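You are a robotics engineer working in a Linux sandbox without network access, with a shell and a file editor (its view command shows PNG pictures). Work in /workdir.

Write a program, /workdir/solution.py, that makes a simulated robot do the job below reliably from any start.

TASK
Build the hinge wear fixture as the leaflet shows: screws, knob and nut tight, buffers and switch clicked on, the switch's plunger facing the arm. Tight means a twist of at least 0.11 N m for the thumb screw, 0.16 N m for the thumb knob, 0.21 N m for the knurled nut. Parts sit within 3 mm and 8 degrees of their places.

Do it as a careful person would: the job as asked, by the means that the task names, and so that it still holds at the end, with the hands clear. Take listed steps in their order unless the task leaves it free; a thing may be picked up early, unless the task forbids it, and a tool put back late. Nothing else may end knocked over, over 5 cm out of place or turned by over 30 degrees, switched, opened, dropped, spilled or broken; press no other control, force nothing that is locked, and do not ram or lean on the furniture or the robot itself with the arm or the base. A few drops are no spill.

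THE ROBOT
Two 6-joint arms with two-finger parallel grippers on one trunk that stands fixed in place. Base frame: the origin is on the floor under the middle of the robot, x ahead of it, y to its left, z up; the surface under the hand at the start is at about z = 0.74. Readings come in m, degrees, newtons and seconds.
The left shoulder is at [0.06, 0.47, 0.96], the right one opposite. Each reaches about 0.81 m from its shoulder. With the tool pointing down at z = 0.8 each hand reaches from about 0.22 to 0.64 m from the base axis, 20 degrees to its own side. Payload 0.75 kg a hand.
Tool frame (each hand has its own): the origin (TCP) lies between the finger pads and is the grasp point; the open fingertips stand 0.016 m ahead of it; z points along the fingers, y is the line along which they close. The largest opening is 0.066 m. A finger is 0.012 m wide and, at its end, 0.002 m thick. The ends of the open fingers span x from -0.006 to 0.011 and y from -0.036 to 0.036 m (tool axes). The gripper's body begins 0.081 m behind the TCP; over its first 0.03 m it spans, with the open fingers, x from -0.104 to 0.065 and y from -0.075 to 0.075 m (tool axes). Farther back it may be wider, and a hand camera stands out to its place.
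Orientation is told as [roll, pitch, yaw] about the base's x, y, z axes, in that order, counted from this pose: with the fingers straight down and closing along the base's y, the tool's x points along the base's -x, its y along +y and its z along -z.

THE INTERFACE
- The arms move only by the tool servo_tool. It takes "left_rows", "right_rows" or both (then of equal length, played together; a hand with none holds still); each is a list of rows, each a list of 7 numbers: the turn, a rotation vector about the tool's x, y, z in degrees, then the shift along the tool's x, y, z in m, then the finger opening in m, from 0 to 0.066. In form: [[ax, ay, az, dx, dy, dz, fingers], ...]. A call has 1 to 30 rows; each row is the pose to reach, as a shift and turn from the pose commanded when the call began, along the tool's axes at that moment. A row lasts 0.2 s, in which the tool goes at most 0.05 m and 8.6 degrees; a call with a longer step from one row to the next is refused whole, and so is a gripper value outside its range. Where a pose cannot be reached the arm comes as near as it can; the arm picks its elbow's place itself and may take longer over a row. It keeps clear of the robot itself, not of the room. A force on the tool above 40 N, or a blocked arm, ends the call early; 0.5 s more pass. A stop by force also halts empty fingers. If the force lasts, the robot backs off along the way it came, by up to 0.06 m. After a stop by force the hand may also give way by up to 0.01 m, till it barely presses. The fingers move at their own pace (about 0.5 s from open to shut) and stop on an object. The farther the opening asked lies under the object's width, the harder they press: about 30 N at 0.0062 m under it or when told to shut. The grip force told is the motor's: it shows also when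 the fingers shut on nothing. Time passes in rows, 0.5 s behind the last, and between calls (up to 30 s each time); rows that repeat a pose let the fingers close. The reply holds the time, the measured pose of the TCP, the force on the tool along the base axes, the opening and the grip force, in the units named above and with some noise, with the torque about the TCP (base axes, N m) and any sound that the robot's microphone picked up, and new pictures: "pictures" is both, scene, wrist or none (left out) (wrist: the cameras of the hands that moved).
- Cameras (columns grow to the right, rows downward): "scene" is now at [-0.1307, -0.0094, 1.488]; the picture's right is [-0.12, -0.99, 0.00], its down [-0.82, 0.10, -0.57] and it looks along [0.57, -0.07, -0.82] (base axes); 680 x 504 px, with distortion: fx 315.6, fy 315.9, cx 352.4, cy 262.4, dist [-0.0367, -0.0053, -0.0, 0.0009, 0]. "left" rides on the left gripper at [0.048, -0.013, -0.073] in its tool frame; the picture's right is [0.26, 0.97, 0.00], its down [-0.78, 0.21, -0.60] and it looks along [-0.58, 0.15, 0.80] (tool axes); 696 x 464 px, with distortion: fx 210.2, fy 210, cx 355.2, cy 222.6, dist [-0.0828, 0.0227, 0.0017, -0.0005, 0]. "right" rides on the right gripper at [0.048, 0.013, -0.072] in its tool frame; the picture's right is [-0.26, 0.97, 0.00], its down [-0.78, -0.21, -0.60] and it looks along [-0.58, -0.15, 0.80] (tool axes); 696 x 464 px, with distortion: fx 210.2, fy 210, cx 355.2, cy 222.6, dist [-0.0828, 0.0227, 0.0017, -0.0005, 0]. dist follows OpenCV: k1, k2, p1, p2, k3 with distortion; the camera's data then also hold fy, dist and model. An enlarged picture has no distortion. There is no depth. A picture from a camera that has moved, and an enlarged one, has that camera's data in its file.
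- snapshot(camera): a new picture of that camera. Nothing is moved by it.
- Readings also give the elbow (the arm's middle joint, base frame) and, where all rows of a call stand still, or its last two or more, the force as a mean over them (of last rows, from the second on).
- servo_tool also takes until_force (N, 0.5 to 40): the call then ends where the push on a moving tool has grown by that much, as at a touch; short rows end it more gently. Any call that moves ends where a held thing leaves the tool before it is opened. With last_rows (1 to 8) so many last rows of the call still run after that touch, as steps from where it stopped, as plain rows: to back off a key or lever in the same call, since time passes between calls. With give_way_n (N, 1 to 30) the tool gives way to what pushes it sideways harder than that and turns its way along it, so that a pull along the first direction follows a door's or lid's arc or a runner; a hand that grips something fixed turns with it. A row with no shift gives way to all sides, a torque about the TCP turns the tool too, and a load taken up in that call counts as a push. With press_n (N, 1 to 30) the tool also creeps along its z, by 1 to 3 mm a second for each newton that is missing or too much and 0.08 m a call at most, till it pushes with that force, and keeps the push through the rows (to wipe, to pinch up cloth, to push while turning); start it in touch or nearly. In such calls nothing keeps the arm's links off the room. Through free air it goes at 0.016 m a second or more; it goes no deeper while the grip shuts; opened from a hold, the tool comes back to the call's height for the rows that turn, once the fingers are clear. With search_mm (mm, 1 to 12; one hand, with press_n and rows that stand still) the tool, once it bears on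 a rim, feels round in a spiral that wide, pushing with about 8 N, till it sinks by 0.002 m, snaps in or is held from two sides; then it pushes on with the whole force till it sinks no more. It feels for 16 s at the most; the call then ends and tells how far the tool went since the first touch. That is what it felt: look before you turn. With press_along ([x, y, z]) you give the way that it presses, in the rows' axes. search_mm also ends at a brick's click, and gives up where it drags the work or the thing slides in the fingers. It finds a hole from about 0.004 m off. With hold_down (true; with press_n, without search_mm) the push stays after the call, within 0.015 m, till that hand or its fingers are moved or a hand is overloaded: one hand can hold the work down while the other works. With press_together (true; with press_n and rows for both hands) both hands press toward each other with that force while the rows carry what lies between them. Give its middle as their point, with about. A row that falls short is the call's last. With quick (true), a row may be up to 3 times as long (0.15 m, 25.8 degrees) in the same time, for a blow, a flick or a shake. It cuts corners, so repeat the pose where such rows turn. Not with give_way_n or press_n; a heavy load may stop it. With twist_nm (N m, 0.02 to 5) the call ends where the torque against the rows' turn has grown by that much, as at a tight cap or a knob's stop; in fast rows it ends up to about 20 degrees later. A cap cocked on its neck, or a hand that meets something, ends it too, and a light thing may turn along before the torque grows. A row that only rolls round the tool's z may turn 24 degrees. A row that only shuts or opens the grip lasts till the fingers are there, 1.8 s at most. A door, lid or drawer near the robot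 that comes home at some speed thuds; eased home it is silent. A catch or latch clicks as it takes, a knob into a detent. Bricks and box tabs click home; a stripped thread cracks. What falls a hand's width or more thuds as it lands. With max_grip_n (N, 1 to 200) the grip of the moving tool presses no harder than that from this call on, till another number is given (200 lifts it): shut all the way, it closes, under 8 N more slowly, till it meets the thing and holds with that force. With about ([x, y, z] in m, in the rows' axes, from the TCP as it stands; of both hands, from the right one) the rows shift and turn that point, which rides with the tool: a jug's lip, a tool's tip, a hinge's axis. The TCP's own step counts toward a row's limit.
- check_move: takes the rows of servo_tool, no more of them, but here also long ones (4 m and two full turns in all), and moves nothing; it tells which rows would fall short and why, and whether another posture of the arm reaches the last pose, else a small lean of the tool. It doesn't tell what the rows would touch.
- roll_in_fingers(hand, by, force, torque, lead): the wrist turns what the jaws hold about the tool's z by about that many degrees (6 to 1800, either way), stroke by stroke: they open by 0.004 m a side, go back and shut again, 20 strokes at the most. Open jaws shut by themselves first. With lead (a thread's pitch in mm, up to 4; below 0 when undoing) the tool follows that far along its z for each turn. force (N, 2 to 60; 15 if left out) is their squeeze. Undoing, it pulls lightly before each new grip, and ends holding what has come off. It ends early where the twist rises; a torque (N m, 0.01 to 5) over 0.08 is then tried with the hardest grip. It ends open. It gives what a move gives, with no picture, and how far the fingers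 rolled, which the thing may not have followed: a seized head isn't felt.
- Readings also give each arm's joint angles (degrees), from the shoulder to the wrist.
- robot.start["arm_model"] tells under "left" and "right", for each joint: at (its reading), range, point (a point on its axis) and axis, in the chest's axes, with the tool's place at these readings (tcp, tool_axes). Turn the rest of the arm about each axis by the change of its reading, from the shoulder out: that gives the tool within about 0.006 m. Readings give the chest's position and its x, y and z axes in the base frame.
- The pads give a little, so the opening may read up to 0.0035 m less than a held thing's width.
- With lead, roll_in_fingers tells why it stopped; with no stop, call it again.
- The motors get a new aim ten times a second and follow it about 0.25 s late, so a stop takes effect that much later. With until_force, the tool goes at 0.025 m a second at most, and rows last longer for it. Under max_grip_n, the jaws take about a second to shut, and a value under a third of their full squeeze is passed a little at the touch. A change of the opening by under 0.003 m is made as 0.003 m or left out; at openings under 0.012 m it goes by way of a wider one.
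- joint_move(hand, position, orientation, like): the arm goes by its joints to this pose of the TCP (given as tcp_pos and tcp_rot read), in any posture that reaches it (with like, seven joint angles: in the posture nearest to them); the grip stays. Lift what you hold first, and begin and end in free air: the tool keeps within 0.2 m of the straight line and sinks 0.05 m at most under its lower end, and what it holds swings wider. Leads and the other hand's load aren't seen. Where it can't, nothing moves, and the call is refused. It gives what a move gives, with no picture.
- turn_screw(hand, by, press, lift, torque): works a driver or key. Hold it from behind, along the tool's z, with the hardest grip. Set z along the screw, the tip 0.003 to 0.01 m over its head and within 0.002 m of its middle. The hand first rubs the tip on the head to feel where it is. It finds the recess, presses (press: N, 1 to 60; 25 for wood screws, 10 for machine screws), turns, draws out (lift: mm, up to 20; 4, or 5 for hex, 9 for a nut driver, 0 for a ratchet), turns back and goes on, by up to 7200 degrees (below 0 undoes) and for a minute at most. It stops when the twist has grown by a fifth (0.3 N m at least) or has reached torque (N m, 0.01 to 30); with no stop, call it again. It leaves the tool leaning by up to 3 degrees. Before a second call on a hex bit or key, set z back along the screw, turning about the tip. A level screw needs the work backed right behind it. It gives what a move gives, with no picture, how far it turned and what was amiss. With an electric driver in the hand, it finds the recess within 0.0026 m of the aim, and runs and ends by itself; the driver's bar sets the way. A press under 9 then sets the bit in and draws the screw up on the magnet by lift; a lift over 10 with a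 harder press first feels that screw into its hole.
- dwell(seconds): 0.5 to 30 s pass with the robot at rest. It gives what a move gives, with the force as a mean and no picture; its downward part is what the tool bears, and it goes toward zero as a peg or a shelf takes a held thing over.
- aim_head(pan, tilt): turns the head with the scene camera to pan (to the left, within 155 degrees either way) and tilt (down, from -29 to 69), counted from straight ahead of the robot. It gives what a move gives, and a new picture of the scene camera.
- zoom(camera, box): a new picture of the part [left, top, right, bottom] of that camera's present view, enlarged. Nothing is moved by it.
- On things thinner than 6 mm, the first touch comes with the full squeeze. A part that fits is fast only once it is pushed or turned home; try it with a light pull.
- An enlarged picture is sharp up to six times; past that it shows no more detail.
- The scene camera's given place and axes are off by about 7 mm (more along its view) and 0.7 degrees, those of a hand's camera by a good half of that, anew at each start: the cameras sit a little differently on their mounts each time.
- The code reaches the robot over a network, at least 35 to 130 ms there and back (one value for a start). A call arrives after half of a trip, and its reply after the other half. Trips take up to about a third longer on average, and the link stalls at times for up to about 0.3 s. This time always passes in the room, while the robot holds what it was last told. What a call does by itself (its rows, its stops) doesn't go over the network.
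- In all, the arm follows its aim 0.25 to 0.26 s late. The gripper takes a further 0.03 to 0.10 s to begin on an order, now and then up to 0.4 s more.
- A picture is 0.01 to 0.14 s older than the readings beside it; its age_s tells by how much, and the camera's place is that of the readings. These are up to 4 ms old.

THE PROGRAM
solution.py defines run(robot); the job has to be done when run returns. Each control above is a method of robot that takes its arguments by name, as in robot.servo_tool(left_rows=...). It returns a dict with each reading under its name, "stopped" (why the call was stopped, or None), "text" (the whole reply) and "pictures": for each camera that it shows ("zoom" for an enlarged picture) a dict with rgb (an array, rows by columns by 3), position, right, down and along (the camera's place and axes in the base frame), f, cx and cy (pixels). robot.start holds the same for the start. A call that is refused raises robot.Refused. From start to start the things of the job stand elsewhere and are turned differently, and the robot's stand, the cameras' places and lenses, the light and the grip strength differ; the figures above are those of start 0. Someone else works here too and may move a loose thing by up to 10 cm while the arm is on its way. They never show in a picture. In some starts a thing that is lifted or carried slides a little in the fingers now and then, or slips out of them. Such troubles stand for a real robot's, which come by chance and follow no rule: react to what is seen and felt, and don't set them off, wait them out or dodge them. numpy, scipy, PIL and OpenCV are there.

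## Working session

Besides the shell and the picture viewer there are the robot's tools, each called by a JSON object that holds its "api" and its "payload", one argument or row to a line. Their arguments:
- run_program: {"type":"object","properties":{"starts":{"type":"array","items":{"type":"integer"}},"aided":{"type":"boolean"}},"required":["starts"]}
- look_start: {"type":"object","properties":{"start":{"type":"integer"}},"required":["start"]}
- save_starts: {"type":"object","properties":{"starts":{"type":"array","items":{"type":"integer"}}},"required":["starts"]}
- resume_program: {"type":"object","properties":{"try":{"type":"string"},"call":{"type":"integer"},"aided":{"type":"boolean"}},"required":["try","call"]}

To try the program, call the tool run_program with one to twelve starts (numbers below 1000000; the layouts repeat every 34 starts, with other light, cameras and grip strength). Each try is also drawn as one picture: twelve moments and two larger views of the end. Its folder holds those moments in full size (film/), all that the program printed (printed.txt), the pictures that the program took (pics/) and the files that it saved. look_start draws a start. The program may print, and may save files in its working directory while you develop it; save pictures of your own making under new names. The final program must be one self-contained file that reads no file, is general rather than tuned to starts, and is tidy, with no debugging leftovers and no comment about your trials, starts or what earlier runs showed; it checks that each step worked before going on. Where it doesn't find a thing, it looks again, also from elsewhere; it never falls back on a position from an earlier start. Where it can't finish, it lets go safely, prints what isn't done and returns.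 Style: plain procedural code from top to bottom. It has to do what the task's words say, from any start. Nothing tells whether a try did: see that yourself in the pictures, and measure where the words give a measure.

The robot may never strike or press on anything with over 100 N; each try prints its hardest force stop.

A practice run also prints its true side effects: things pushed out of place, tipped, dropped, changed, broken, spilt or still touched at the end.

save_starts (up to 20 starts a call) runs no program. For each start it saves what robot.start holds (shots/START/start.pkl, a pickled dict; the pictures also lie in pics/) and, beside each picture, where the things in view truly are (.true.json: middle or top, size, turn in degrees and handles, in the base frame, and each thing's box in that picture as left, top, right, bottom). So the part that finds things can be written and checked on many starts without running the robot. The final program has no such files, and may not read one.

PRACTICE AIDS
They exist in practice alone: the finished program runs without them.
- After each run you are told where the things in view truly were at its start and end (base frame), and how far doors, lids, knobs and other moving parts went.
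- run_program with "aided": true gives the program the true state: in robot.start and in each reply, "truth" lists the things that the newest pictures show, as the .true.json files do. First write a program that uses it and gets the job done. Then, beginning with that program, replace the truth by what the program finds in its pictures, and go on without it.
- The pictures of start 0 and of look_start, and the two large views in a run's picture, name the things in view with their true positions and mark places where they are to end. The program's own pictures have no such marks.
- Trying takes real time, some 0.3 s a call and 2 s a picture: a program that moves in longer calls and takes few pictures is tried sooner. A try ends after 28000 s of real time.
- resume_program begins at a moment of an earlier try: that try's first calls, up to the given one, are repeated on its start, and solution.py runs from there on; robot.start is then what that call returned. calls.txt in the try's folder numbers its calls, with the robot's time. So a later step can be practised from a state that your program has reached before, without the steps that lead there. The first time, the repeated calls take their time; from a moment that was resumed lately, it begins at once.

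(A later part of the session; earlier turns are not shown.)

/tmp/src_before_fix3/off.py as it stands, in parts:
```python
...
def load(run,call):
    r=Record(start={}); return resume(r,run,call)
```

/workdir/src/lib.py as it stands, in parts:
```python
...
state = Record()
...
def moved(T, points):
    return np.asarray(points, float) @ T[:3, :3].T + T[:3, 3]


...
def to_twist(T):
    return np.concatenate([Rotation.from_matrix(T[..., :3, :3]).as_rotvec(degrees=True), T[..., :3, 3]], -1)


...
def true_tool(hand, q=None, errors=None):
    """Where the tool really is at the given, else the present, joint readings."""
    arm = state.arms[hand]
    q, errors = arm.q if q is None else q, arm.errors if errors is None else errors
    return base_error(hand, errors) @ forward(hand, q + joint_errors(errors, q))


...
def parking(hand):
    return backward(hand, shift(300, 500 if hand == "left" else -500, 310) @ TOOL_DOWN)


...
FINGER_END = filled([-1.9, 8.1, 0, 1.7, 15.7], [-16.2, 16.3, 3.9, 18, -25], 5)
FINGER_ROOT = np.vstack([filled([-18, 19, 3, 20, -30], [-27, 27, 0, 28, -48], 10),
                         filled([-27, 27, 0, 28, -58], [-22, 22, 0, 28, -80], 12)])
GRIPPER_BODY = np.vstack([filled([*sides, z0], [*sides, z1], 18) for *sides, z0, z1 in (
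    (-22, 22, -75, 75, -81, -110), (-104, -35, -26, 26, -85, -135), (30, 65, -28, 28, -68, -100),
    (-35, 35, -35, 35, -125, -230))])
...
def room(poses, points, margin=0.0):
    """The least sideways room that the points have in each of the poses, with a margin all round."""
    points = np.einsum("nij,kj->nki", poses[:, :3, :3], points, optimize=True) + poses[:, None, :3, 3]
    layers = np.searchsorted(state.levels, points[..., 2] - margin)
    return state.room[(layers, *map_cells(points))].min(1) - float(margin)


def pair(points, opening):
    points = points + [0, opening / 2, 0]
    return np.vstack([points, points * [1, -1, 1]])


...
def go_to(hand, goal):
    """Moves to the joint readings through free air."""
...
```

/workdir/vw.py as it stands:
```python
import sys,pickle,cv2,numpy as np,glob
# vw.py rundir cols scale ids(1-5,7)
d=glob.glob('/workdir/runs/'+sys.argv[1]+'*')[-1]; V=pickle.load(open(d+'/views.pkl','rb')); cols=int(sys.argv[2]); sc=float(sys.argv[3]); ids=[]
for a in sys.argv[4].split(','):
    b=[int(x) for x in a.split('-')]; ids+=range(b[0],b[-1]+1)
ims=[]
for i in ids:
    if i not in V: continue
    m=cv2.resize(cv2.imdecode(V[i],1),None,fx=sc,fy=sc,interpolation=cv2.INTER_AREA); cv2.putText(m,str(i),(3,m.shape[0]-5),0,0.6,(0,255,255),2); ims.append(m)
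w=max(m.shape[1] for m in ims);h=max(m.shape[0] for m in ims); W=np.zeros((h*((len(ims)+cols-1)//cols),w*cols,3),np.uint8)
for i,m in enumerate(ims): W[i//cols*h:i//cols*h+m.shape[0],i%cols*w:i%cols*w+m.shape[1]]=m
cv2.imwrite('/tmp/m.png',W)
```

```bash
cd /workdir/src; cat debug.py x12.py x13.py off.py dry.py build.py ed.py; cat ../odd.py ../cl.py
```

```text
import pickle, time, sys
from PIL import Image
np.set_printoptions(precision=2, suppress=True, linewidth=220)
LOG = []
TEXT = []
VIEWS = {}
T0 = time.time()
state.shown = 0
def say(*a):
    TEXT.append(f"[{getattr(state,'calls',0)}|{time.time()-T0:.0f}s] " + " ".join(str(x) for x in a))
def log(kind, *a):
    if kind == "send":
        r = a[2]
        LOG.append((kind, a[0], a[1], {k: v for k, v in r.items() if k not in ("pictures", "text")}))
        if r["stopped"]: say("STOPPED", r["stopped"])
        for l in r["text"].split("\n"):
            if not l.startswith(("time", "left_", "right_", "left joints", "right joints", "chest", "head pan", "stop")): say("TEXT", l[:200])
def drawn(view, *founds):
    im = view.rgb.copy()
    for found in founds:
        if found is not None and found.count:
            for u, w in zip(project(view, found.edges.points), found.weights):
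                cv2.circle(im, tuple(int(a) for a in u * 16), 14, (0, 255, 0) if w > 0.5 else (255, 0, 0), -1, cv2.LINE_AA, 4)
    return im
def show(name, view, *founds):
    im = drawn(view, *founds)
    text = f"{getattr(state,'calls',0)} {name} " + " ".join(f"{f.support:.2f}/{f.count}" for f in founds if f is not None)
    cv2.putText(im, text, (4, 20), 0, 0.7, (255, 0, 255), 2)
    state.shown += 1
    VIEWS[state.shown] = cv2.imencode(".jpg", im[..., ::-1], [1, 85])[1]
    say("view", state.shown, text)
    LOG.append(("view", name, state.calls, view.T, view.f, view.centre, [f and f.T for f in founds], {h: (a.q, a.gap) for h, a in state.arms.items()}))
class Counted:
    def __init__(self, robot):
        self.robot, self.start, self.Refused = robot, robot.start, robot.Refused
        state.calls = getattr(state, "calls", 0)
    def __getattr__(self, name):
        def call(**k):
            r = getattr(self.robot, name)(**k)
            state.calls += 1
            if "truth" in r and r["truth"]: state.truth = r["truth"]
            return r
        return call
def checkpoint(name):
    keep = {k: v for k, v in vars(state).items() if k not in ("robot", "reply", "raw", "room", "report", "truth")}
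    keep["surroundings"] = cv2.imencode(".png", np.uint16(state.surroundings))[1]; keep["spare"] = cv2.imencode(".png", np.uint8(np.minimum(state.spare, 99)))[1]
    keep["arms"] = {h: Record(**{**vars(a), "lens": Record(rgb=np.zeros(a.lens.rgb.shape[:2] + (0,)), f=a.lens.f, centre=a.lens.centre, T=a.lens.T)}) for h, a in state.arms.items()}
    pickle.dump(keep, open(f"ck_{state.calls}.pkl", "wb"))
    say("checkpoint", name, state.calls)
    if name.startswith("mounted") and getattr(state, "truth", None): say("truth", [(t["name"][:12], [round(1000 * z - 740) for z in t["foot_top_z"]], round(1000 * t["centre"][2] - 740), t["tilt"]) for t in state.truth if t["foot_top_z"][0] > 0.77])
    dump()
def restore(robot, path):
    vars(state).update(pickle.load(open(path, "rb")))
    state.robot = robot; state.setbacks = 0; state.chance = getattr(state, "chance", np.random.default_rng(0))
    state.surroundings = np.float32(cv2.imdecode(state.surroundings, -1)); state.spare = np.float32(cv2.imdecode(state.spare, -1))
    if "left_tcp_pos" in robot.start: take_readings(robot.start)
def dump():
    pickle.dump(VIEWS, open("views.pkl", "wb"))
    pickle.dump(LOG, open("log.pkl", "wb")); open("say.txt", "w").write("\n".join(TEXT) + "\n")
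def truth_pose(name, k=0):
    t = [t for t in state.truth if t["name"] == name][k]
    return shift(t["centre"][0] * 1000, t["centre"][1] * 1000, t["foot_top_z"][0] * 1000 - 740) @ turn("z", t["yaw"])


NAMES = {"hinge fixture": "fixture", "pin bracket": "bracket", "thrust bearing": "bearing", "flanged bush": "bush", "spacer sleeve": "sleeve",
         "black load disc": "black disc", "silver load disc": "silver disc", "gold load disc": "gold disc", "thumb knob": "knob", "knurled nut": "nut", "count switch": "switch"}
def truth_things(truth):
    out = {}
    for t in truth:
        name = NAMES.get(t["name"], t["name"])
        if name == "thumb screw": name = "second screw" if "first screw" in out else "first screw"
        if name not in state.things: continue
        th = state.things[name]
        T = shift(t["centre"][0] * 1000, t["centre"][1] * 1000, t["centre"][2] * 1000 - 740) @ turn("z", t["yaw"]) @ turn("y", t["tilt"]) @ shift(*-th.middle)
        if t["tilt"] == 0: T[2, 3] = t["foot_top_z"][0] * 1000 - 740
        out[name] = T
    return out
def scene_look(name, point, half=120):
    p = state.robot.snapshot(camera="scene")["pictures"]["scene"] if not hasattr(state, "scene") else None
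    if p: state.scene = make_view(p["rgb"], told_pose(p), p["f"], (p["cx"], p["cy"]))
    c = project(state.scene, np.array(point, float)); r = half * pixels_per_mm(state.scene, point)
    show(name, zoomed("scene", [c[0] - r, c[1] - r * .74, c[0] + r, c[1] + r * .74]))
def tell(r):
    say("  ->", r["stopped"], "|", " / ".join(l for l in r["text"].split("\n") if not any(k in l for k in ("_tcp", "angles", "elbow", "chest", "head pan")) and not l.startswith(state.quiet))[:700])
    return r
state.quiet = "right"
def resume(robot, run, call):
    import glob
    restore(robot, glob.glob(f"/workdir/runs/{run}{'' if '_' in run else '_*'}/ck_{call}.pkl")[0]); state.shown = 0
    fresh = make_things()
    for n, t in state.things.items():
        for k, v in vars(fresh[n]).items():
            if k not in ("T", "base", "guesses", "fast"): setattr(t, k, v)
    return state.things
def show_table(v):
    im = v.rgb.copy()
    for t in placed():
        M = inverse(v.T) @ t.T
        for u in project(v, moved(t.T, outline(t.shape, inverse(M)[:3, 3], 3 / v.f)[0])): cv2.circle(im, tuple(int(a) for a in u * 16), 10, (255, 0, 0) if t.name != 'sleeve' else (0, 255, 255), -1, cv2.LINE_AA, 4)
    state.shown += 1
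    VIEWS[state.shown] = cv2.imencode(".jpg", im[..., ::-1], [1, 88])[1]
    R = dict(state.report)
    say("view", state.shown, "table; missing", [t.name for t in state.things.values() if t.T is None], "weak", [(t.name, R[t.name][0, 0].round(2)) for t in placed() if not t.base and t.name in R and len(R[t.name]) and R[t.name][0, 0] < 1.3], "odd", [(t.name, round(float(lean(t.T))), round(float(t.T[2, 3]))) for t in placed() if not t.base and (abs(lean(t.T) - 90 * (not t.stands)) > 5)])
def experiment(robot):
    whole(robot)
def experiment(robot):
    th = resume(robot, "034_start7", 716)
    th["bush"].T = seat_of(th["bush"]) @ shift(z=4.3)
    for name in list(STEPS)[6:10]:
        persist(mount, state.things[name]); checkpoint("mounted " + name)
from lib import *
def load(run,call):
    r=Record(start={}); return resume(r,run,call)
from off import *
import lib
N=[0,1,2,3,4,5,7,8,12,13,17,18]
def dfetch(thing,seat,aside=False):
    for _ in range(7):
        m=route(thing,seat,aside)
        if not m.final: thing.T=m.place
        if m.final or aside: return m
    raise Trouble('loop')
for n in [int(a) for a in sys.argv[1:]] or N:
    load('031',114); t0=time.time()
    for a in state.arms.values(): a.errors*=0
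    Ts,state.spare,state.surroundings=pickle.load(open(f'/workdir/dev/lay{n}.pkl','rb')); spare=state.spare.copy()
    for k,t in state.things.items(): t.T,t.base=Ts[k],None
    TEXT.clear()
    try:
        goal=working_place(); F=state.fixture
        print(n,'from',to_twist(F.T)[2:5].round(),round(reach_cost(F.T),1),'to',to_twist(goal)[2:5].round(),round(reach_cost(goal),1))
        if reach_cost(F.T)>=reach_cost(goal)+3:
            distances=lane(goal); berths={name: 55 if name == "switch" else 10 for name in STEPS}
            for t in sorted([t for t in placed() if least_under(t,distances)<berths.get(t.name,0)],key=lambda t:berths[t.name]-t.height):
                state.spare[distances<berths[t.name]+8]=0
                dfetch(t,goal@on_fixture(t),True)
            map_room()
            near=-np.sign(F.T[0,1]); hook,grip=HANDS if near<0 else HANDS[::-1]
            for hand,point in ((grip,(128.1,near*50,44)),(hook,(-103,near*20,39.5))):
                t=pulling_tool(hand,moved(F.T,point),(moved(goal,point)-moved(F.T,point))*[1,1,0],hand==hook); say('route pull',hand,(180-lean(t)).round(),heading(t[:3,2]).round())
            move_fixture(goal); state.spare=spare
        for name,task in STEPS.items():
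            t=state.things[name]
            dfetch(t,seat_of(t))
            t.base=state.things[task.base]; t.T=seat_of(t)
    except Trouble as e: say('route TROUBLE',e)
    import re
    out=[]
    first_pull=min([i for i,l in enumerate(TEXT) if 'pull' in l]+[99])
    for n2,l in enumerate(TEXT):
        l=l.split('route ')[1]; l=re.sub(r'grip \[.*?\] costs','',l); l=re.sub(r'\s+',' ',l).replace('tilt ','').replace('.0 ',' ')
        nums=[float(x) for x in re.findall(r'[\d.]+',l.split('[')[-1])] if 'pull' not in l and 'TROUBLE' not in l else [9]
        if ('final' not in l and not (n2<first_pull)) or max(nums)>4: out.append(l)
    print('   ',' | '.join(out),round(time.time()-t0),flush=True)
import sys, glob, re, os
os.chdir('/workdir/src')
final = len(sys.argv) > 1 and sys.argv[1] == 'final'
files = sorted(glob.glob('p[0-9]*.py'))
text = ''.join(open(f).read() for f in files)
if final:
    text = ''.join(re.sub(r'#F ', '', l) for l in text.splitlines(True) if not l.rstrip().endswith('#D'))
    open('/workdir/solution.py', 'w').write(text.rstrip() + '\n')
else:
    text += '\n\n' + open('debug.py').read()
    open('/workdir/src/lib.py', 'w').write(text)
    if len(sys.argv) > 1:
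        text = text.replace('def run(robot):', 'def whole(robot):') + open(sys.argv[1]).read() + '''

def run(robot):
    try:
        experiment(Counted(robot))
    except Exception:
        import traceback; say(traceback.format_exc()); print(traceback.format_exc()[-600:])
    finally:
        say("end"); dump()
'''
        open('/workdir/solution.py', 'w').write(text)
def sub(f,*pairs):
    s=open(f).read()
    for a,b in zip(pairs[::2],pairs[1::2]):
        assert a in s,(f,a)
        s=s.replace(a,b)
    open(f,'w').write(s)
def between(f,a,b,new):
    s=open(f).read(); i=s.index(a); j=s.index(b,i) if b else len(s); open(f,'w').write(s[:i]+new+s[j:])
"""odd.py RUN : oddities of all starts of a run"""
import sys,re,glob,numpy as np
for d in sorted(glob.glob(f'/workdir/runs/{sys.argv[1]}_*')):
    L=[l.rstrip() for l in open(d+'/say.txt')]; out=[]; last=0; downs=0; steps=[]; base=None
    for l in L:
        m=re.match(r'\[(\d+)\|\d+s\] (.*)',l)
        if not m: continue
        c,t=int(m[1]),m[2]; num=lambda s:[float(x) for x in re.findall(r'-?\d+\.?\d*(?:e-?\d+)?',s)]
        if t.startswith('SETBACK'): out.append(f'{c} SB '+t[8:48])
        elif t.startswith('STOPPED') and 'torque' not in t and 'left the tool' not in t: out.append(f'{c} STOP')
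        elif t.startswith('checkpoint mounted'): steps.append(c-last); last=c
        elif re.match(r'view \d+ \d+ (check|hold|spot|seat fixture)',t):
            s=float(re.search(r'(\d\.\d\d)/',t)[1])
            if s<(0.5 if 'hold' in t else 0.62): out.append(f'{c} v'+re.sub(r'view (\d+) \d+',r'\1',t))
        elif 'table; missing' in t and 'missing []' not in t: out.append(f'{c} '+t.split('; ')[1][:50])
        elif t.startswith('hold gap'):
            v=num(t)
            if max(map(abs,v[1:4]))>4 or max(map(abs,v[4:7]))>4: out.append(f'{c} slip {np.round(v[1:]).astype(int).tolist()}')
        elif t.startswith('lookout'): downs+=1
        elif t.startswith('checkpoint on'):
            if downs>1: out.append(f'{c} {downs} goes {t[14:-4]}')
            downs=0
        elif t.startswith('fixture ['):
            v=num(t)
            if np.hypot(*v[:2])>3: out.append(f'{c} fixture moved {np.round(v[:2]).tolist()}')
        elif t.startswith('press 36'): out.append(f'{c} press36')
    print(d.split('/')[-1],steps,'\n   ',' | '.join(out))
"""cl.py RUN from to [skip-regex] : compact log between calls"""
import sys,re
run,a,b=sys.argv[1],int(sys.argv[2]),int(sys.argv[3]); skip=sys.argv[4] if len(sys.argv)>4 else 'zzz'
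out=[]
for l in open(f'/workdir/runs/{run}/say.txt'):
    m=re.match(r'\[(\d+)\|\d+s\] (.*)',l)
    if not m or not a<=int(m[1])<=b or re.search(skip+'|truth|TEXT',m[2]): continue
    t=re.sub(r'-?\d+\.\d*(e-?\d+)?',lambda x:('%.2f'%float(x[0]) if 0<float(x[0])<1 and '/' in m[2] else '%.1f'%float(x[0])).rstrip('0').rstrip('.').replace('-0','0',1) if abs(float(x[0]))<0.05 else ('%.2f' if '/' in m[2] or 'stroke' in m[2] or 'snug' in m[2] else '%.1f')%float(x[0]),m[2])
    t=re.sub(r'view (\d+) \d+',r'v\1',re.sub(r'\s+',' ',t)).replace('[ ','[').replace(' ]',']').replace('checkpoint','ck').replace('np.float64','').strip()
    out.append(t[:130])
print(' | '.join(out))
```

```bash
cd /workdir; python odd.py 038; python cl.py 038_start15 440 560 'settle|down' | fold -w 220 | head -40; ls runs/038_start15/ck_* runs/038_start9/ck_* | sed 's/.*start//' | tr '\n' ' '
```

```text
038_start12 [267, 158, 150, 37, 42, 48, 70, 34, 36, 89, 40, 40, 37, 80, 56, 49, 70] 
    135 v35 seat fixture 0.55/223 | 162 SB stopped in row 4 (left hand): the held t | 424 fixture moved [2.0, 2.0] | 714 v110 hold bush 0.44/277 | 718 v111 hold bush 0.49/278
038_start15 [166, 149, 127, 35, 48] 
    71 missing ['bracket'] weak [] odd [] | 112 missing ['bracket'] weak [] odd [] | 122 missing ['bracket'] weak [] odd [] | 452 slip [0, -1, 0, -6, 0, 1] | 530 v81 spot door arm 0.48/385 | 530 SB the door arm is not where it was | 544 SB there is no way to take the door arm to  | 553 SB there is no way to take the door arm to  | 562 SB there is no way to take the door arm to 
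038_start16 [266, 127, 185, 39, 46, 51, 42, 39, 30, 78, 48, 40, 31, 179, 74, 55, 50] 
    81 SB stopped in row 4 (left hand): the held t | 132 slip [0, 20, 0, 0, 0, -1] | 145 v36 spot second screw 0.00/158 | 145 SB the second screw is not where it was | 425 v75 spot second screw 0.60/198 | 685 slip [0, 0, 0, 1, 0, 6] | 1141 4 goes nut 
038_start19 [242, 170, 190, 41, 40, 41, 74, 43, 39, 105, 42, 42, 43, 97, 69, 48, 91] 
    446 v77 spot second screw 0.56/206 | 602 v79 check second screw 0.59/152 | 1326 SB there is no way to take the second buffe
038_start3 [233, 216, 133, 45, 47, 39, 62, 38, 30, 92, 39, 44, 31, 82, 53, 48, 45] 
    482 v70 spot second screw 0.56/196 | 582 v72 check second screw 0.60/184
038_start4 [265, 139, 156, 45, 45, 37, 35, 37, 29, 117, 47, 34, 31, 102, 50, 57, 70] 
    210 v46 spot bracket 0.01/562 | 210 SB the bracket is not where it was | 697 v106 hold bush 0.47/288
038_start8 [338, 311, 153, 64, 46, 44, 96, 45, 37, 92, 34, 42, 37, 82, 49, 42, 63] 
    374 v77 spot first screw 0.09/213 | 374 SB the first screw is not where it was | 393 v80 check first screw 0.11/151 | 398 v82 check first screw 0.16/170 | 404 v84 check first screw 0.18/147 | 430 SB the bracket does not sit on its seat | 972 v164 hold bush 0.43/271
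038_start9 [231, 149, 130, 38, 45] 
    221 2 goes bracket | 414 v70 spot second screw 0.59/201 | 510 v72 check second screw 0.60/161 | 607 SB stopped in row 30 (left hand): the held  | 621 SB there is no way to take the door arm to  | 633 SB there is no way to take the door arm to  | 650 SB there is no way to take the door arm to 
v63 seat fixture 1.00/307 | fixture [0.1 0.7 -0.6] [0 -0.1 0.1] | v64 check second screw 0.65/164 | check second screw [0.1 0 -0.1 0.4 -0.5 -2.0] | ck mounted second screw 442 | route thrust washer left final tilt 10.0 1
0.0 grip [0 0 7.0] costs [0.1 5.5 0] | v65 spot thrust washer 0.92/200 | spot [-0.9 -0.8 -2.0] [0 0 0] at [303.0 346.7 16.0] 0 | v66 spot thrust washer 0.92/282 | spot [0.1 0.2 0.4] [0 0 0] at [303.2 346.9 16.3] 0 | slip
ped? 0.1 0.9 | v67 hold thrust washer 0.94/212 | hold gap 23.0 turn [0.1 -1.5 -0.2] shift [-5.9 0.4 1.4] | ck fetched thrust washer 452 | lookout 0 70 from vertical 23.0 cost 2.8 | v68 hold thrust washer 0.91/213 | hold 
gap 23.0 turn [0 0.2 0.1] shift [0 0 0] | v69 seat fixture 0.99/383 | fixture [0.1 -0.5 0.1] [0 0.1 0] | v70 seat bracket 0.95/263 | base [0.8 -0.4 1.3] strain 1.7 | ck on thrust washer 472 | v71 seat fixture 0.98/421 | 
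fixture [-0.1 0.2 0] [0 0.1 0] | v72 check thrust washer 0.95/112 | check thrust washer [-0.1 0.3 0 -0.6 -0.6 -1.5] | ck put thrust washer 477 | ck mounted thrust washer 477 | route bearing left final tilt 0 0 grip [0 0 
9.5] costs [0 0.5 0] | v73 spot bearing 0.99/228 | spot [-1.1 2.5 -0.7] [0 0 0] at [359.1 212.0 14.3] 0 | v74 spot bearing 0.99/300 | spot [0.1 -0.3 -0.6] [0 0 0] at [359.2 211.7 13.8] 0 | v75 hold bearing 0.92/293 | hol
d gap 26.6 turn [0 -0.6 0.1] shift [-0.7 0.2 -0.3] | ck fetched bearing 487 | lookout 20 14 from vertical 17.0 cost 5.1 | v76 hold bearing 0.95/291 | hold gap 26.6 turn [0 0 0.2] shift [0 0 0] | v77 seat fixture 1.00/161
 | fixture [0.3 0.3 -0.3] [0 0 -0.1] | v78 seat bracket 0.85/355 | base [0.3 -1.2 0.9] strain 1.9 | ck on bearing 520 | v79 seat fixture 0.99/334 | fixture [0 0.1 0] [0.1 0 0.1] | v80 check bearing 0.96/141 | check beari
ng [0.3 0.1 0 -1.1 -0.1 -0.6] | ck put bearing 525 | ck mounted bearing 525 | route door arm right final tilt 10.0 10.0 grip [90.0 0 8.0] costs [1.8 0.1 0] | v81 spot door arm 0.48/385 | SETBACK the door arm is not where
 it was | ck setback 530 | view 82 table; missing [] weak [] odd [] | goal [0 0 -90.0 400.0 -40.0 0] 0 now [0 0 -93.0 403.4 -35.6 0] 0 | SETBACK there is no way to take the door arm to its place | ck setback 544 | view 8
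3 table; missing [] weak [] odd [] | goal [0 0 -90.0 400.0 -40.0 0] 0 now [0 0 -93.0 403.4 -35.6 0] 0 | SETBACK there is no way to take the door arm to its place | ck setback 553
15/ck_112.pkl 15/ck_143.pkl 15/ck_161.pkl 15/ck_166.pkl 15/ck_199.pkl 15/ck_213.pkl 15/ck_218.pkl 15/ck_315.pkl 15/ck_325.pkl 15/ck_339.pkl 15/ck_344.pkl 15/ck_442.pkl 15/ck_452.pkl 15/ck_472.pkl 15/ck_477.pkl 15/ck_487.pkl 15/ck_520.pkl 15/ck_525.pkl 15/ck_530.pkl 15/ck_544.pkl 15/ck_553.pkl 15/ck_562.pkl 15/ck_71.pkl 9/ck_122.pkl 9/ck_165.pkl 9/ck_175.pkl 9/ck_221.pkl 9/ck_231.pkl 9/ck_241.pkl 9/ck_255.pkl 9/ck_260.pkl 9/ck_380.pkl 9/ck_390.pkl 9/ck_406.pkl 9/ck_411.pkl 9/ck_510.pkl 9/ck_520.pkl 9/ck_543.pkl 9/ck_548.pkl 9/ck_562.pkl 9/ck_588.pkl 9/ck_593.pkl 9/ck_605.pkl 9/ck_607.pkl 9/ck_621.pkl 9/ck_633.pkl 9/ck_650.pkl 9/ck_70.pkl 
```

```bash
cd /workdir; python vw.py 038_start15 1 0.8 82; cp /tmp/m.png /tmp/a.png; python vw.py 038_start9 1 0.8 $(grep -o 'view [0-9]* table' runs/038_start9/say.txt | tail -1 | awk '{print $2}'); python -c "
from PIL import Image
a=Image.open('/tmp/a.png');b=Image.open('/tmp/m.png')
c=Image.new('RGB',(a.width,a.height+b.height));c.paste(a,(0,0));c.paste(b,(0,a.height));c.save('/tmp/m.png')"
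```

```text
(no output)
```

View /tmp/m.png

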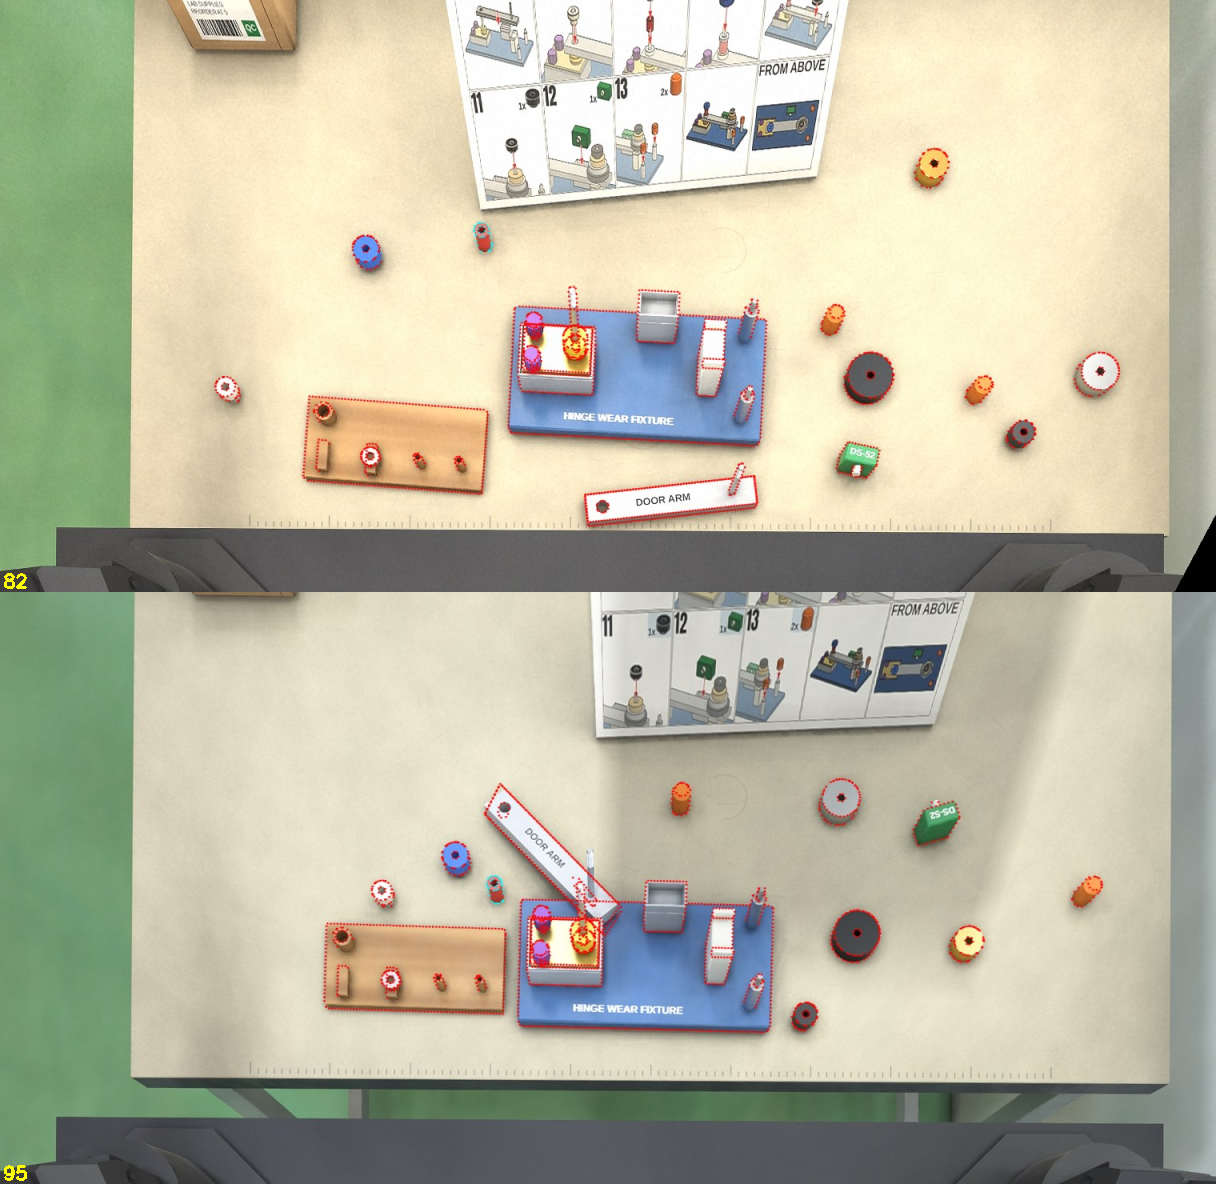

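```bash
cd /workdir; python cl.py 038_start8 338 520 'settle|down|stroke|   at' | fold -w 220 | head -40; echo; python cl.py 038_start16 1015 1141 'settle' | fold -w 220 | head -40
```

```text
v68 check bracket 0.94/518 | check bracket [-0.6 -0.2 0.1 0.5 0.4 -0.1] | ck put bracket 338 | ck mounted bracket 338 | route first screw left final tilt 30.0 60.0 grip [0 0 22.0] costs [0.9 4.1 0] | v69 spot first screw
 0.85/136 | spot [1.1 0.4 -0.5] [0 0 0.8] at [576.9 353.4 9.5] 90.0 | v70 spot first screw 0.80/184 | spot [-0.2 0.3 0] [-0.1 -0.1 0.1] at [576.6 353.8 9.5] 90.0 | v71 hold first screw 0.89/151 | hold gap 17.3 turn [-0.1
 -0.2 0.3] shift [0 -0.1 -0.1] | ck fetched first screw 348 | lookout 0 14 from vertical 67.0 cost 8.7 | slipped? 0.8 0.8 | v72 hold first screw 0.83/147 | hold gap 17.3 turn [0 -0.3 0] shift [0 0 -0.1] | v73 seat fixtur
e 0.97/138 | fixture [0.2 -0.1 0.4] [-0.1 0.1 0.3] | v74 seat bracket 0.89/298 | base [-2.6 0.5 0.7] strain 3.8 | ck on first screw 364 | v75 seat fixture 1.00/80 | fixture [-0.4 0.1 -0.5] [0 0 -0.4] | v76 check first sc
rew 0.92/262 | check first screw [-0.1 -0.1 0 0.2 0.2 5.6] | ck put first screw 369 | tighten right -60 20 | v77 spot first screw 0.09/213 | SETBACK the first screw is not where it was | ck setback 374 | view 78 table; m
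issing [] weak [] odd [('first buffer', 90, 11)] | goal [0 0 90.0 400.0 20.0 0] 0.1 now [0 0 92.8 404.4 26.4 0] 0.5 | v79 seat fixture 0.97/379 | fixture [0.9 -1.1 0] [0.1 0 0] | v80 check first screw 0.11/151 | check fi
rst screw [-0.4 0 -0.1 0 1.5 -2.2] | v81 seat fixture 0.95/356 | fixture [0.1 0.5 0.2] [-0.2 0 0] | v82 check first screw 0.16/170 | check first screw [0.3 -0.3 0 -1.8 2.1 -0.6] | v83 seat fixture 0.94/320 | fixture [0.1
 0.1 -0.2] [0.1 0.1 -0.1] | v84 check first screw 0.18/147 | check first screw [0 -0.1 0 -2.3 0.3 -1.7] | view 85 table; missing [] weak [] odd [('first buffer', 90, 11)] | v86 seat fixture 0.95/421 | fixture [0.6 -0.6 0
.1] [-0.2 -0.1 -0.1] | v87 check bracket 0.65/530 | check bracket [1.7 -2.4 -1.2 -0.1 1.8 12.3] | v88 seat fixture 0.94/516 | fixture [0.1 0 0.1] [-0.1 0.1 0] | v89 check bracket 0.75/590 | check bracket [3.6 0.8 -0.2 -1
.4 1.6 17.3] | v90 seat fixture 0.94/434 | fixture [-0.2 -0.1 -0.1] [0 0 0] | v91 check bracket 0.63/534 | check bracket [1.7 -2.3 -1.2 0.1 1.6 12.6] | SETBACK the bracket does not sit on its seat | ck setback 430 | view
 92 table; missing [] weak [] odd [('first buffer', 90, 11)] | goal [0 0 90.0 400.0 20.0 0] 0.1 now [0 0 92.8 404.4 26.4 0] 0.5 | v93 seat fixture 0.97/342 | fixture [1.1 -0.4 0.3] [0 -0.1 0] | v94 check bracket 0.76/622
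 | check bracket [1.6 -1.1 0.2 1.6 4.0 19.3] | v95 seat fixture 0.98/247 | fixture [-0.1 -0.2 -0.8] [-0.1 0.2 0] | v96 check bracket 0.94/615 | check bracket [2.9 -1.2 -3.8 2.8 1.8 3.9] | v97 seat fixture 0.97/223 | fixt
ure [-1.2 0.7 0.7] [0 -0.2 0] | v98 check bracket 0.92/541 | check bracket [3.2 -1.2 -3.6 2.6 1.6 3.4] | route bracket right final tilt 8.0 10.0 grip [0 0 55.0] costs [0.2 0.1 0] | v99 spot bracket 0.98/586 | spot [0 0.3
 -0.4] [-1.0 -3.1 -0.1] at [408.9 -68.8 85.0] 0 | v100 spot bracket 0.96/719 | spot [0 -0.1 -0.4] [0 0 0] at [408.8 -69.0 84.5] 0 | v101 hold bracket 0.99/370 | hold gap 7.1 turn [0.7 -0.1 0.4] shift [0.2 0.4 -1.1] | ck 
fetched bracket 475 | lookout 30 14 from vertical 19.0 cost 6.1 | v102 hold bracket 1.00/365 | hold gap 7.1 turn [0.2 -0.5 -0.1] shift [0.5 0.2 0] | v103 seat fixture 1.00/153 | fixture [0.6 -0.3 -0.6] [0 0 0] | v104 sea
t fixture 0.99/232 | base [0 0.3 0.4] strain 0.5 | ck on bracket 493 | v105 seat fixture 1.00/301 | fixture [0.1 -0.1 -0.2] [-0.1 0 0] | v106 check bracket 0.97/688 | check bracket [-0.2 0.2 -0.5 0.5 -0.1 0.6] | ck put b
racket 498 | route first screw right [380.0 -166.0 9.5] tilt 15.0 0 grip [0 0 14.0] costs [7.3 0.3 12.5] | v107 spot first screw 0.77/132 | spot [1.9 -0.4 -0.8] [0 -0.2 1.6] at [449.5 -138.7 9.2] 90.0 | v108 spot first s
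crew 0.77/170 | spot [-0.2 0.1 0.3] [0 -0.1 0] at [449.3 -138.7 9.5] 90.0 | slipped? 0.8 0.8 | v109 hold first screw 0.82/157 | hold gap 26.9 turn [0 0.2 -0.5] shift [-0.1 0.2 -0.2] | slipped? 0.8 0.8 | v110 hold first s
crew 0.80/157 | hold gap 26.9 turn [-0.1 -0.1 0.1] shift [0 0 -0.1] | route first screw right final tilt 30.0 60.0 grip [0 0 22.0] costs [3.0 3.0 0] | v111 spot first screw 0.89/139 | spot [-3.7 0.1 0] [-0.1 0 -0.4] at [
376.4 -180.6 9.5] 90.0

down 0 [-0.3 -0.1 -0.1] [1.8, 2.2, 3.1] | down -4 [-0.5 -0.2 -1.9] [-7.9, -10.8, 5.7] | ck on gold disc 1017 | v159 seat fixture 0.96/292 | fixture [-0.4 -0.1 -0.5] [0 0.1 0.3] | v160 check gold disc 1.00/241 | check gol
d disc [0.2 -0.1 0.1 -0.3 -0.4 -1.8] | ck put gold disc 1022 | ck mounted gold disc 1022 | route nut right final tilt 50.0 50.0 grip [0 0 12.0] costs [2.2 1.7 0] | v161 spot nut 0.92/410 | spot [1.0 -0.7 -0.7] [0 0 0] at
 [625.3 -29.5 7.3] 0 | v162 spot nut 0.83/340 | spot [-0.6 -0.3 0.4] [0 0 0] at [624.6 -29.9 7.7] 0 | v163 hold nut 0.91/150 | hold gap 26.8 turn [-0.1 -0.2 0.3] shift [0.8 0.3 -2.5] | ck fetched nut 1036 | lookout 0 40 
from vertical 53.0 cost 3.2 | v164 hold nut 0.87/170 | hold gap 26.8 turn [0 0.1 0.3] shift [0 0.3 0] | v165 seat fixture 1.00/22 | fixture [-0.3 -0.4 0.4] [0 -0.1 -0.1] | v166 seat door arm 0.86/64 | base [1.0 0 -1.3] s
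train 1.1 | down 12 [0.9 0.1 17.5] [-2.1, -2.4, 7.8] | down 12.5 [0.9 0.8 17.6] [-0.5, -1.7, 6.5] | down 12.6 [-1.0 -1.1 17.7] [-0.9, -0.4, 6.5] | down 12.7 [-0.3 1.6 17.8] [0.7, 5.5, 8.4] | down 12.8 [-0.7 -0.4 17.6] [-
1.8, 0.4, 7.5] | down 12.6 [0.9 -1.6 17.7] [-3.4, -7.5, 7.4] | down 12.7 [0.7 2.3 17.6] [-4.5, -6.3, 8.5] | down 12.6 [-2.0 -1.3 17.5] [-3.9, -5.8, 6.6] | down 12.5 [2.2 1.3 17.8] [0.9, 3.6, 6.6] | lookout 0 40 from vert
ical 53.0 cost 3.2 | slipped? 0.8 0.9 | v167 hold nut 0.85/175 | hold gap 26.8 turn [0 0.1 0.1] shift [-0.1 0 0.1] | v168 seat fixture 1.00/11 | v169 seat door arm 0.85/65 | base [-0.1 0.1 -1.6] strain 1.4 | down 12 [0.7
 0.6 18.1] [-1.1, 1.3, 7.2] | down 13.1 [0.7 0.7 18.0] [-0.5, 1.3, 7.4] | down 13.0 [-0.6 -0.8 17.7] [-5.9, -9.1, 8.1] | down 12.7 [0.8 1.0 17.9] [-0.6, 3.1, 8.0] | down 12.9 [-1.4 0.1 18.1] [-4.0, -8.1, 7.0] | down 13.1
 [0.4 -1.2 17.9] [-0.1, 4.0, 7.7] | down 12.9 [1.2 1.6 18.2] [-0.6, 0.7, 6.6] | down 13.2 [-0.8 -2.9 18.1] [-2.9, -7.5, 6.9] | down 13.1 [1.3 1.7 18.1] [-1.6, -2.4, 6.5] | lookout 0 40 from vertical 53.0 cost 3.3 | slipp
ed? 0.8 0.8 | v170 hold nut 0.84/173 | hold gap 26.8 turn [0.1 0.2 -0.1] shift [0 0 0] | v171 seat fixture 1.00/19 | v172 seat door arm 0.88/65 | base [0.1 0.3 -1.3] strain 1.2 | down 12 [0.6 0.1 17.8] [-1.1, -1.7, 6.0] 
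| down 12.8 [-0.1 0.3 17.8] [-3.0, -6.4, 7.4] | down 12.8 [0.9 0.3 17.6] [-6.9, -13.7, 5.2] | down 12.6 [0.9 1.5 17.8] [-3.6, -7.9, 8.9] | down 12.8 [-1.2 -1.3 17.6] [0.3, 3.5, 6.2] | down 12.6 [1.6 -0.1 17.6] [-1.3, 0.6
, 7.3] | down 12.7 [0 0.9 17.5] [0.8, 3.8, 7.4] | down 12.5 [-2.6 -1.6 17.6] [-1.9, -3.0, 6.9] | down 12.6 [2.3 1.2 17.4] [0, 7.4, 9.3] | lookout 0 40 from vertical 53.0 cost 3.4 | slipped? 0.8 0.9 | v173 hold nut 0.84/1
74 | hold gap 26.8 turn [0 0 0.1] shift [-0.2 0.1 0.3] | v174 seat fixture 1.00/15 | v175 seat door arm 0.87/63 | base [-0.1 0.4 -1.4] strain 1.4 | down 12 [0.2 0.3 17.6] [-2.0, -1.8, 7.2] | down 12.6 [0.4 0 17.9] [-0.7,
 5.7, 9.3] | down 12.9 [0.4 -1.8 17.6] [-2.4, -1.5, 7.9] | down 12.6 [-0.1 2.2 17.6] [-0.3, 2.6, 7.4] | down 12.6 [-3.3 -0.4 12.0] [-0.9, -1.0, 2.4] | down 4.6 [-2.8 0 8.2] [0.8, 4.5, 7.2] | ck on nut 1141
```

```bash
cd /workdir; python vw.py 038_start8 3 0.6 76,77,80,87,89,96; cp /tmp/m.png /tmp/a.png; python vw.py 038_start16 3 0.6 164,165,166; python -c "
from PIL import Image
a=Image.open('/tmp/a.png');b=Image.open('/tmp/m.png')
c=Image.new('RGB',(a.width,a.height+b.height));c.paste(a,(0,0));c.paste(b,(0,a.height));c.save('/tmp/m.png')"; sed -n 365,376p runs/038_start8/calls.txt | cut -c1-200
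```

```text
365 749.0 s servo_tool
366 751.0 s servo_tool
367 752.5 s servo_tool
368 752.6 s zoom
369 752.8 s zoom
370 760.3 s servo_tool
371 761.2 s joint_move
372 766.3 s servo_tool
373 767.1 s joint_move
374 767.2 s zoom
375 768.4 s servo_tool
376 769.6 s servo_tool
```

View /tmp/m.png

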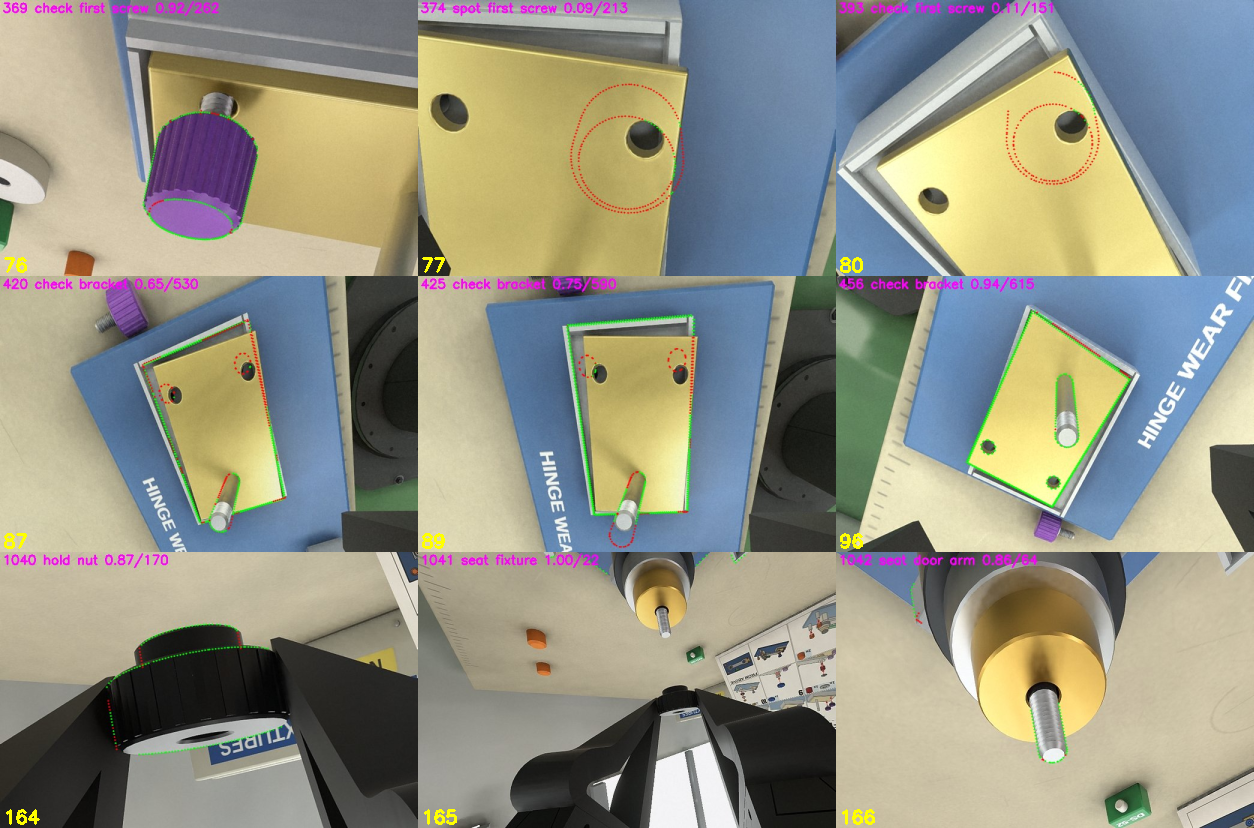

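```bash
cd /workdir/src; cat ../lt.py; cat > t.py <<'E'
from off import *
th=load('038_start8',369)
for h,a in state.arms.items(): print(h,a.q,a.gap,to_twist(true_tool(h)))
print(to_twist(state.fixture.T))
import lib
P=[]
lib.travel=lambda h,g,s=0: P.append((h,g)); lib.anchor=lambda h:0
go_to('left',parking('left'))
h,g=P[0]; path=np.array([state.arms[h].q]+g); print(path)
qs=np.vstack([np.linspace(a,b,30) for a,b in zip(path,path[1:])]); tools=true_tool(h,qs)
for k in range(0,45,2):
    t=tools[k:k+1]; print(k,t[0,:3,3],room(t,pair(FINGER_END,66)),room(t,pair(FINGER_ROOT,66)),room(t,GRIPPER_BODY))
print(moved(th['bracket'].T,[(0,0,85),(-48,20,28)]))
E
python t.py; cd ..; python lt.py 038_start8 748 770
```

```text
import sys,pickle,numpy as np
sys.path.insert(0,'/workdir/src')
from lib import *
run,a,b=sys.argv[1],float(sys.argv[2]),float(sys.argv[3])
L=pickle.load(open(f'/workdir/runs/{run}/log.pkl','rb'))
for e in L:
    if e[0]=='send' and a<=e[3]['time']<=b:
        for h,(c,q) in e[1].items():
            r=e[3]; print(r['time'],h[0],'cmd-q',(c-q).round(1),'q6',q[5].round(1),'tcp',(forward(h,q)[:3,3]).round(1),'gap',round(r[h+'_finger_gap']*1000,1),r[h+'_finger_force'],r[h+'_force'],r[h+'_wrist_torque'],(r['stopped'] or '')[:20])
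left [ -74.37   56.68   58.62   71.09   53.81 -104.31] 65.60000000000001 [ 12.79 119.66  -7.26 385.33 -97.51 108.31]
right [ -6.72 -22.28 114.18  -0.26  88.31  -6.8 ] 0.0 [  -2.93  178.28    1.5   304.14 -497.04  312.68]
[  0.08   0.22  92.61 403.73  25.83  -0.32]
[[ -74.37   56.68   58.62   71.09   53.81 -104.31]
 [ -33.62   17.23   86.48   35.55   70.85  -48.59]
 [   7.13  -22.22  114.33   -0.     87.9     7.13]]
0 [385.33 -97.51 108.31] [8.] [31.] [80.]
2 [409.72 -72.79 121.05] [7.] [28.] [70.]
4 [431.86 -46.66 133.35] [27.] [99.] [61.]
6 [451.66 -19.36 145.23] [99.] [99.] [99.]
8 [469.06   8.91 156.66] [99.] [99.] [99.]
10 [484.02  37.9  167.65] [99.] [99.] [99.]
12 [496.52  67.4  178.2 ] [99.] [99.] [99.]
14 [506.55  97.18 188.31] [99.] [99.] [99.]
16 [514.14 127.02 197.98] [99.] [99.] [99.]
18 [519.33 156.71 207.21] [99.] [99.] [99.]
20 [522.17 186.04 216.  ] [99.] [99.] [99.]
22 [522.75 214.81 224.36] [99.] [99.] [99.]
24 [521.16 242.85 232.3 ] [99.] [99.] [99.]
26 [517.51 269.98 239.82] [99.] [99.] [99.]
28 [511.92 296.03 246.92] [99.] [99.] [99.]
30 [508.44 308.61 250.32] [99.] [99.] [99.]
32 [500.21 332.8  256.82] [99.] [99.] [99.]
34 [490.39 355.59 262.92] [99.] [99.] [99.]
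36 [479.15 376.88 268.63] [99.] [99.] [99.]
38 [466.65 396.57 273.96] [99.] [99.] [99.]
40 [453.06 414.61 278.93] [99.] [99.] [99.]
42 [438.55 430.94 283.52] [99.] [99.] [99.]
44 [423.29 445.52 287.77] [99.] [99.] [99.]
[[407.56 -48.89 124.79]
 [389.62 -97.86  67.92]]
749.0 l cmd-q [-0.1 -1.5 -0.2  0.5  0.1 -0. ] q6 -108.4 tcp [ 378.6 -104.9   70.7] gap 26.5 0.1 [-0.7, 1.9, -1.4] [-0.03, 0.17, 0.0] 
751.0 l cmd-q [ 0.  -2.4 -0.   0.2  0.2 -0.2] q6 -104.1 tcp [ 378.2 -105.4  108.4] gap 26.5 0.0 [4.0, -12.0, -6.8] [-0.11, 0.0, -0.26] 
752.5 l cmd-q [ 0.  -2.3  0.   0.2 -0.1 -0. ] q6 -104.3 tcp [ 378.7 -104.4  109. ] gap 65.6 0.0 [2.8, -7.5, -5.0] [-0.08, 0.09, -0.22] 
760.3 l cmd-q [ 0.6 -0.6 -0.1 -0.4 -0.1  0.6] q6 6.7 tcp [298.6 498.7 310.6] gap 65.6 0.0 [7.6, 1.2, 2.4] [0.13, -0.24, 0.0] 
766.3 r cmd-q [-0.3 -0.3 -1.1  0.   0.2 -0.3] q6 -60.2 tcp [ 386.3 -101.1  101.3] gap 66.0 0.0 [-7.0, -7.0, 1.2] [-0.2, 0.16, 0.0] 
768.4 r cmd-q [ 0.  -1.1 -0.4 -0.   0.   0. ] q6 -60.2 tcp [ 386.1 -101.4  101.5] gap 66.0 0.1 [-0.5, -0.9, -1.2] [0.1, -0.13, 0.05] 
769.6 r cmd-q [ 0.  -1.1 -0.4 -0.1  0.   0. ] q6 -60.2 tcp [ 386.1 -101.3  101.6] gap 66.0 0.0 [-0.4, -0.2, -1.1] [0.12, -0.15, 0.01] 
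```

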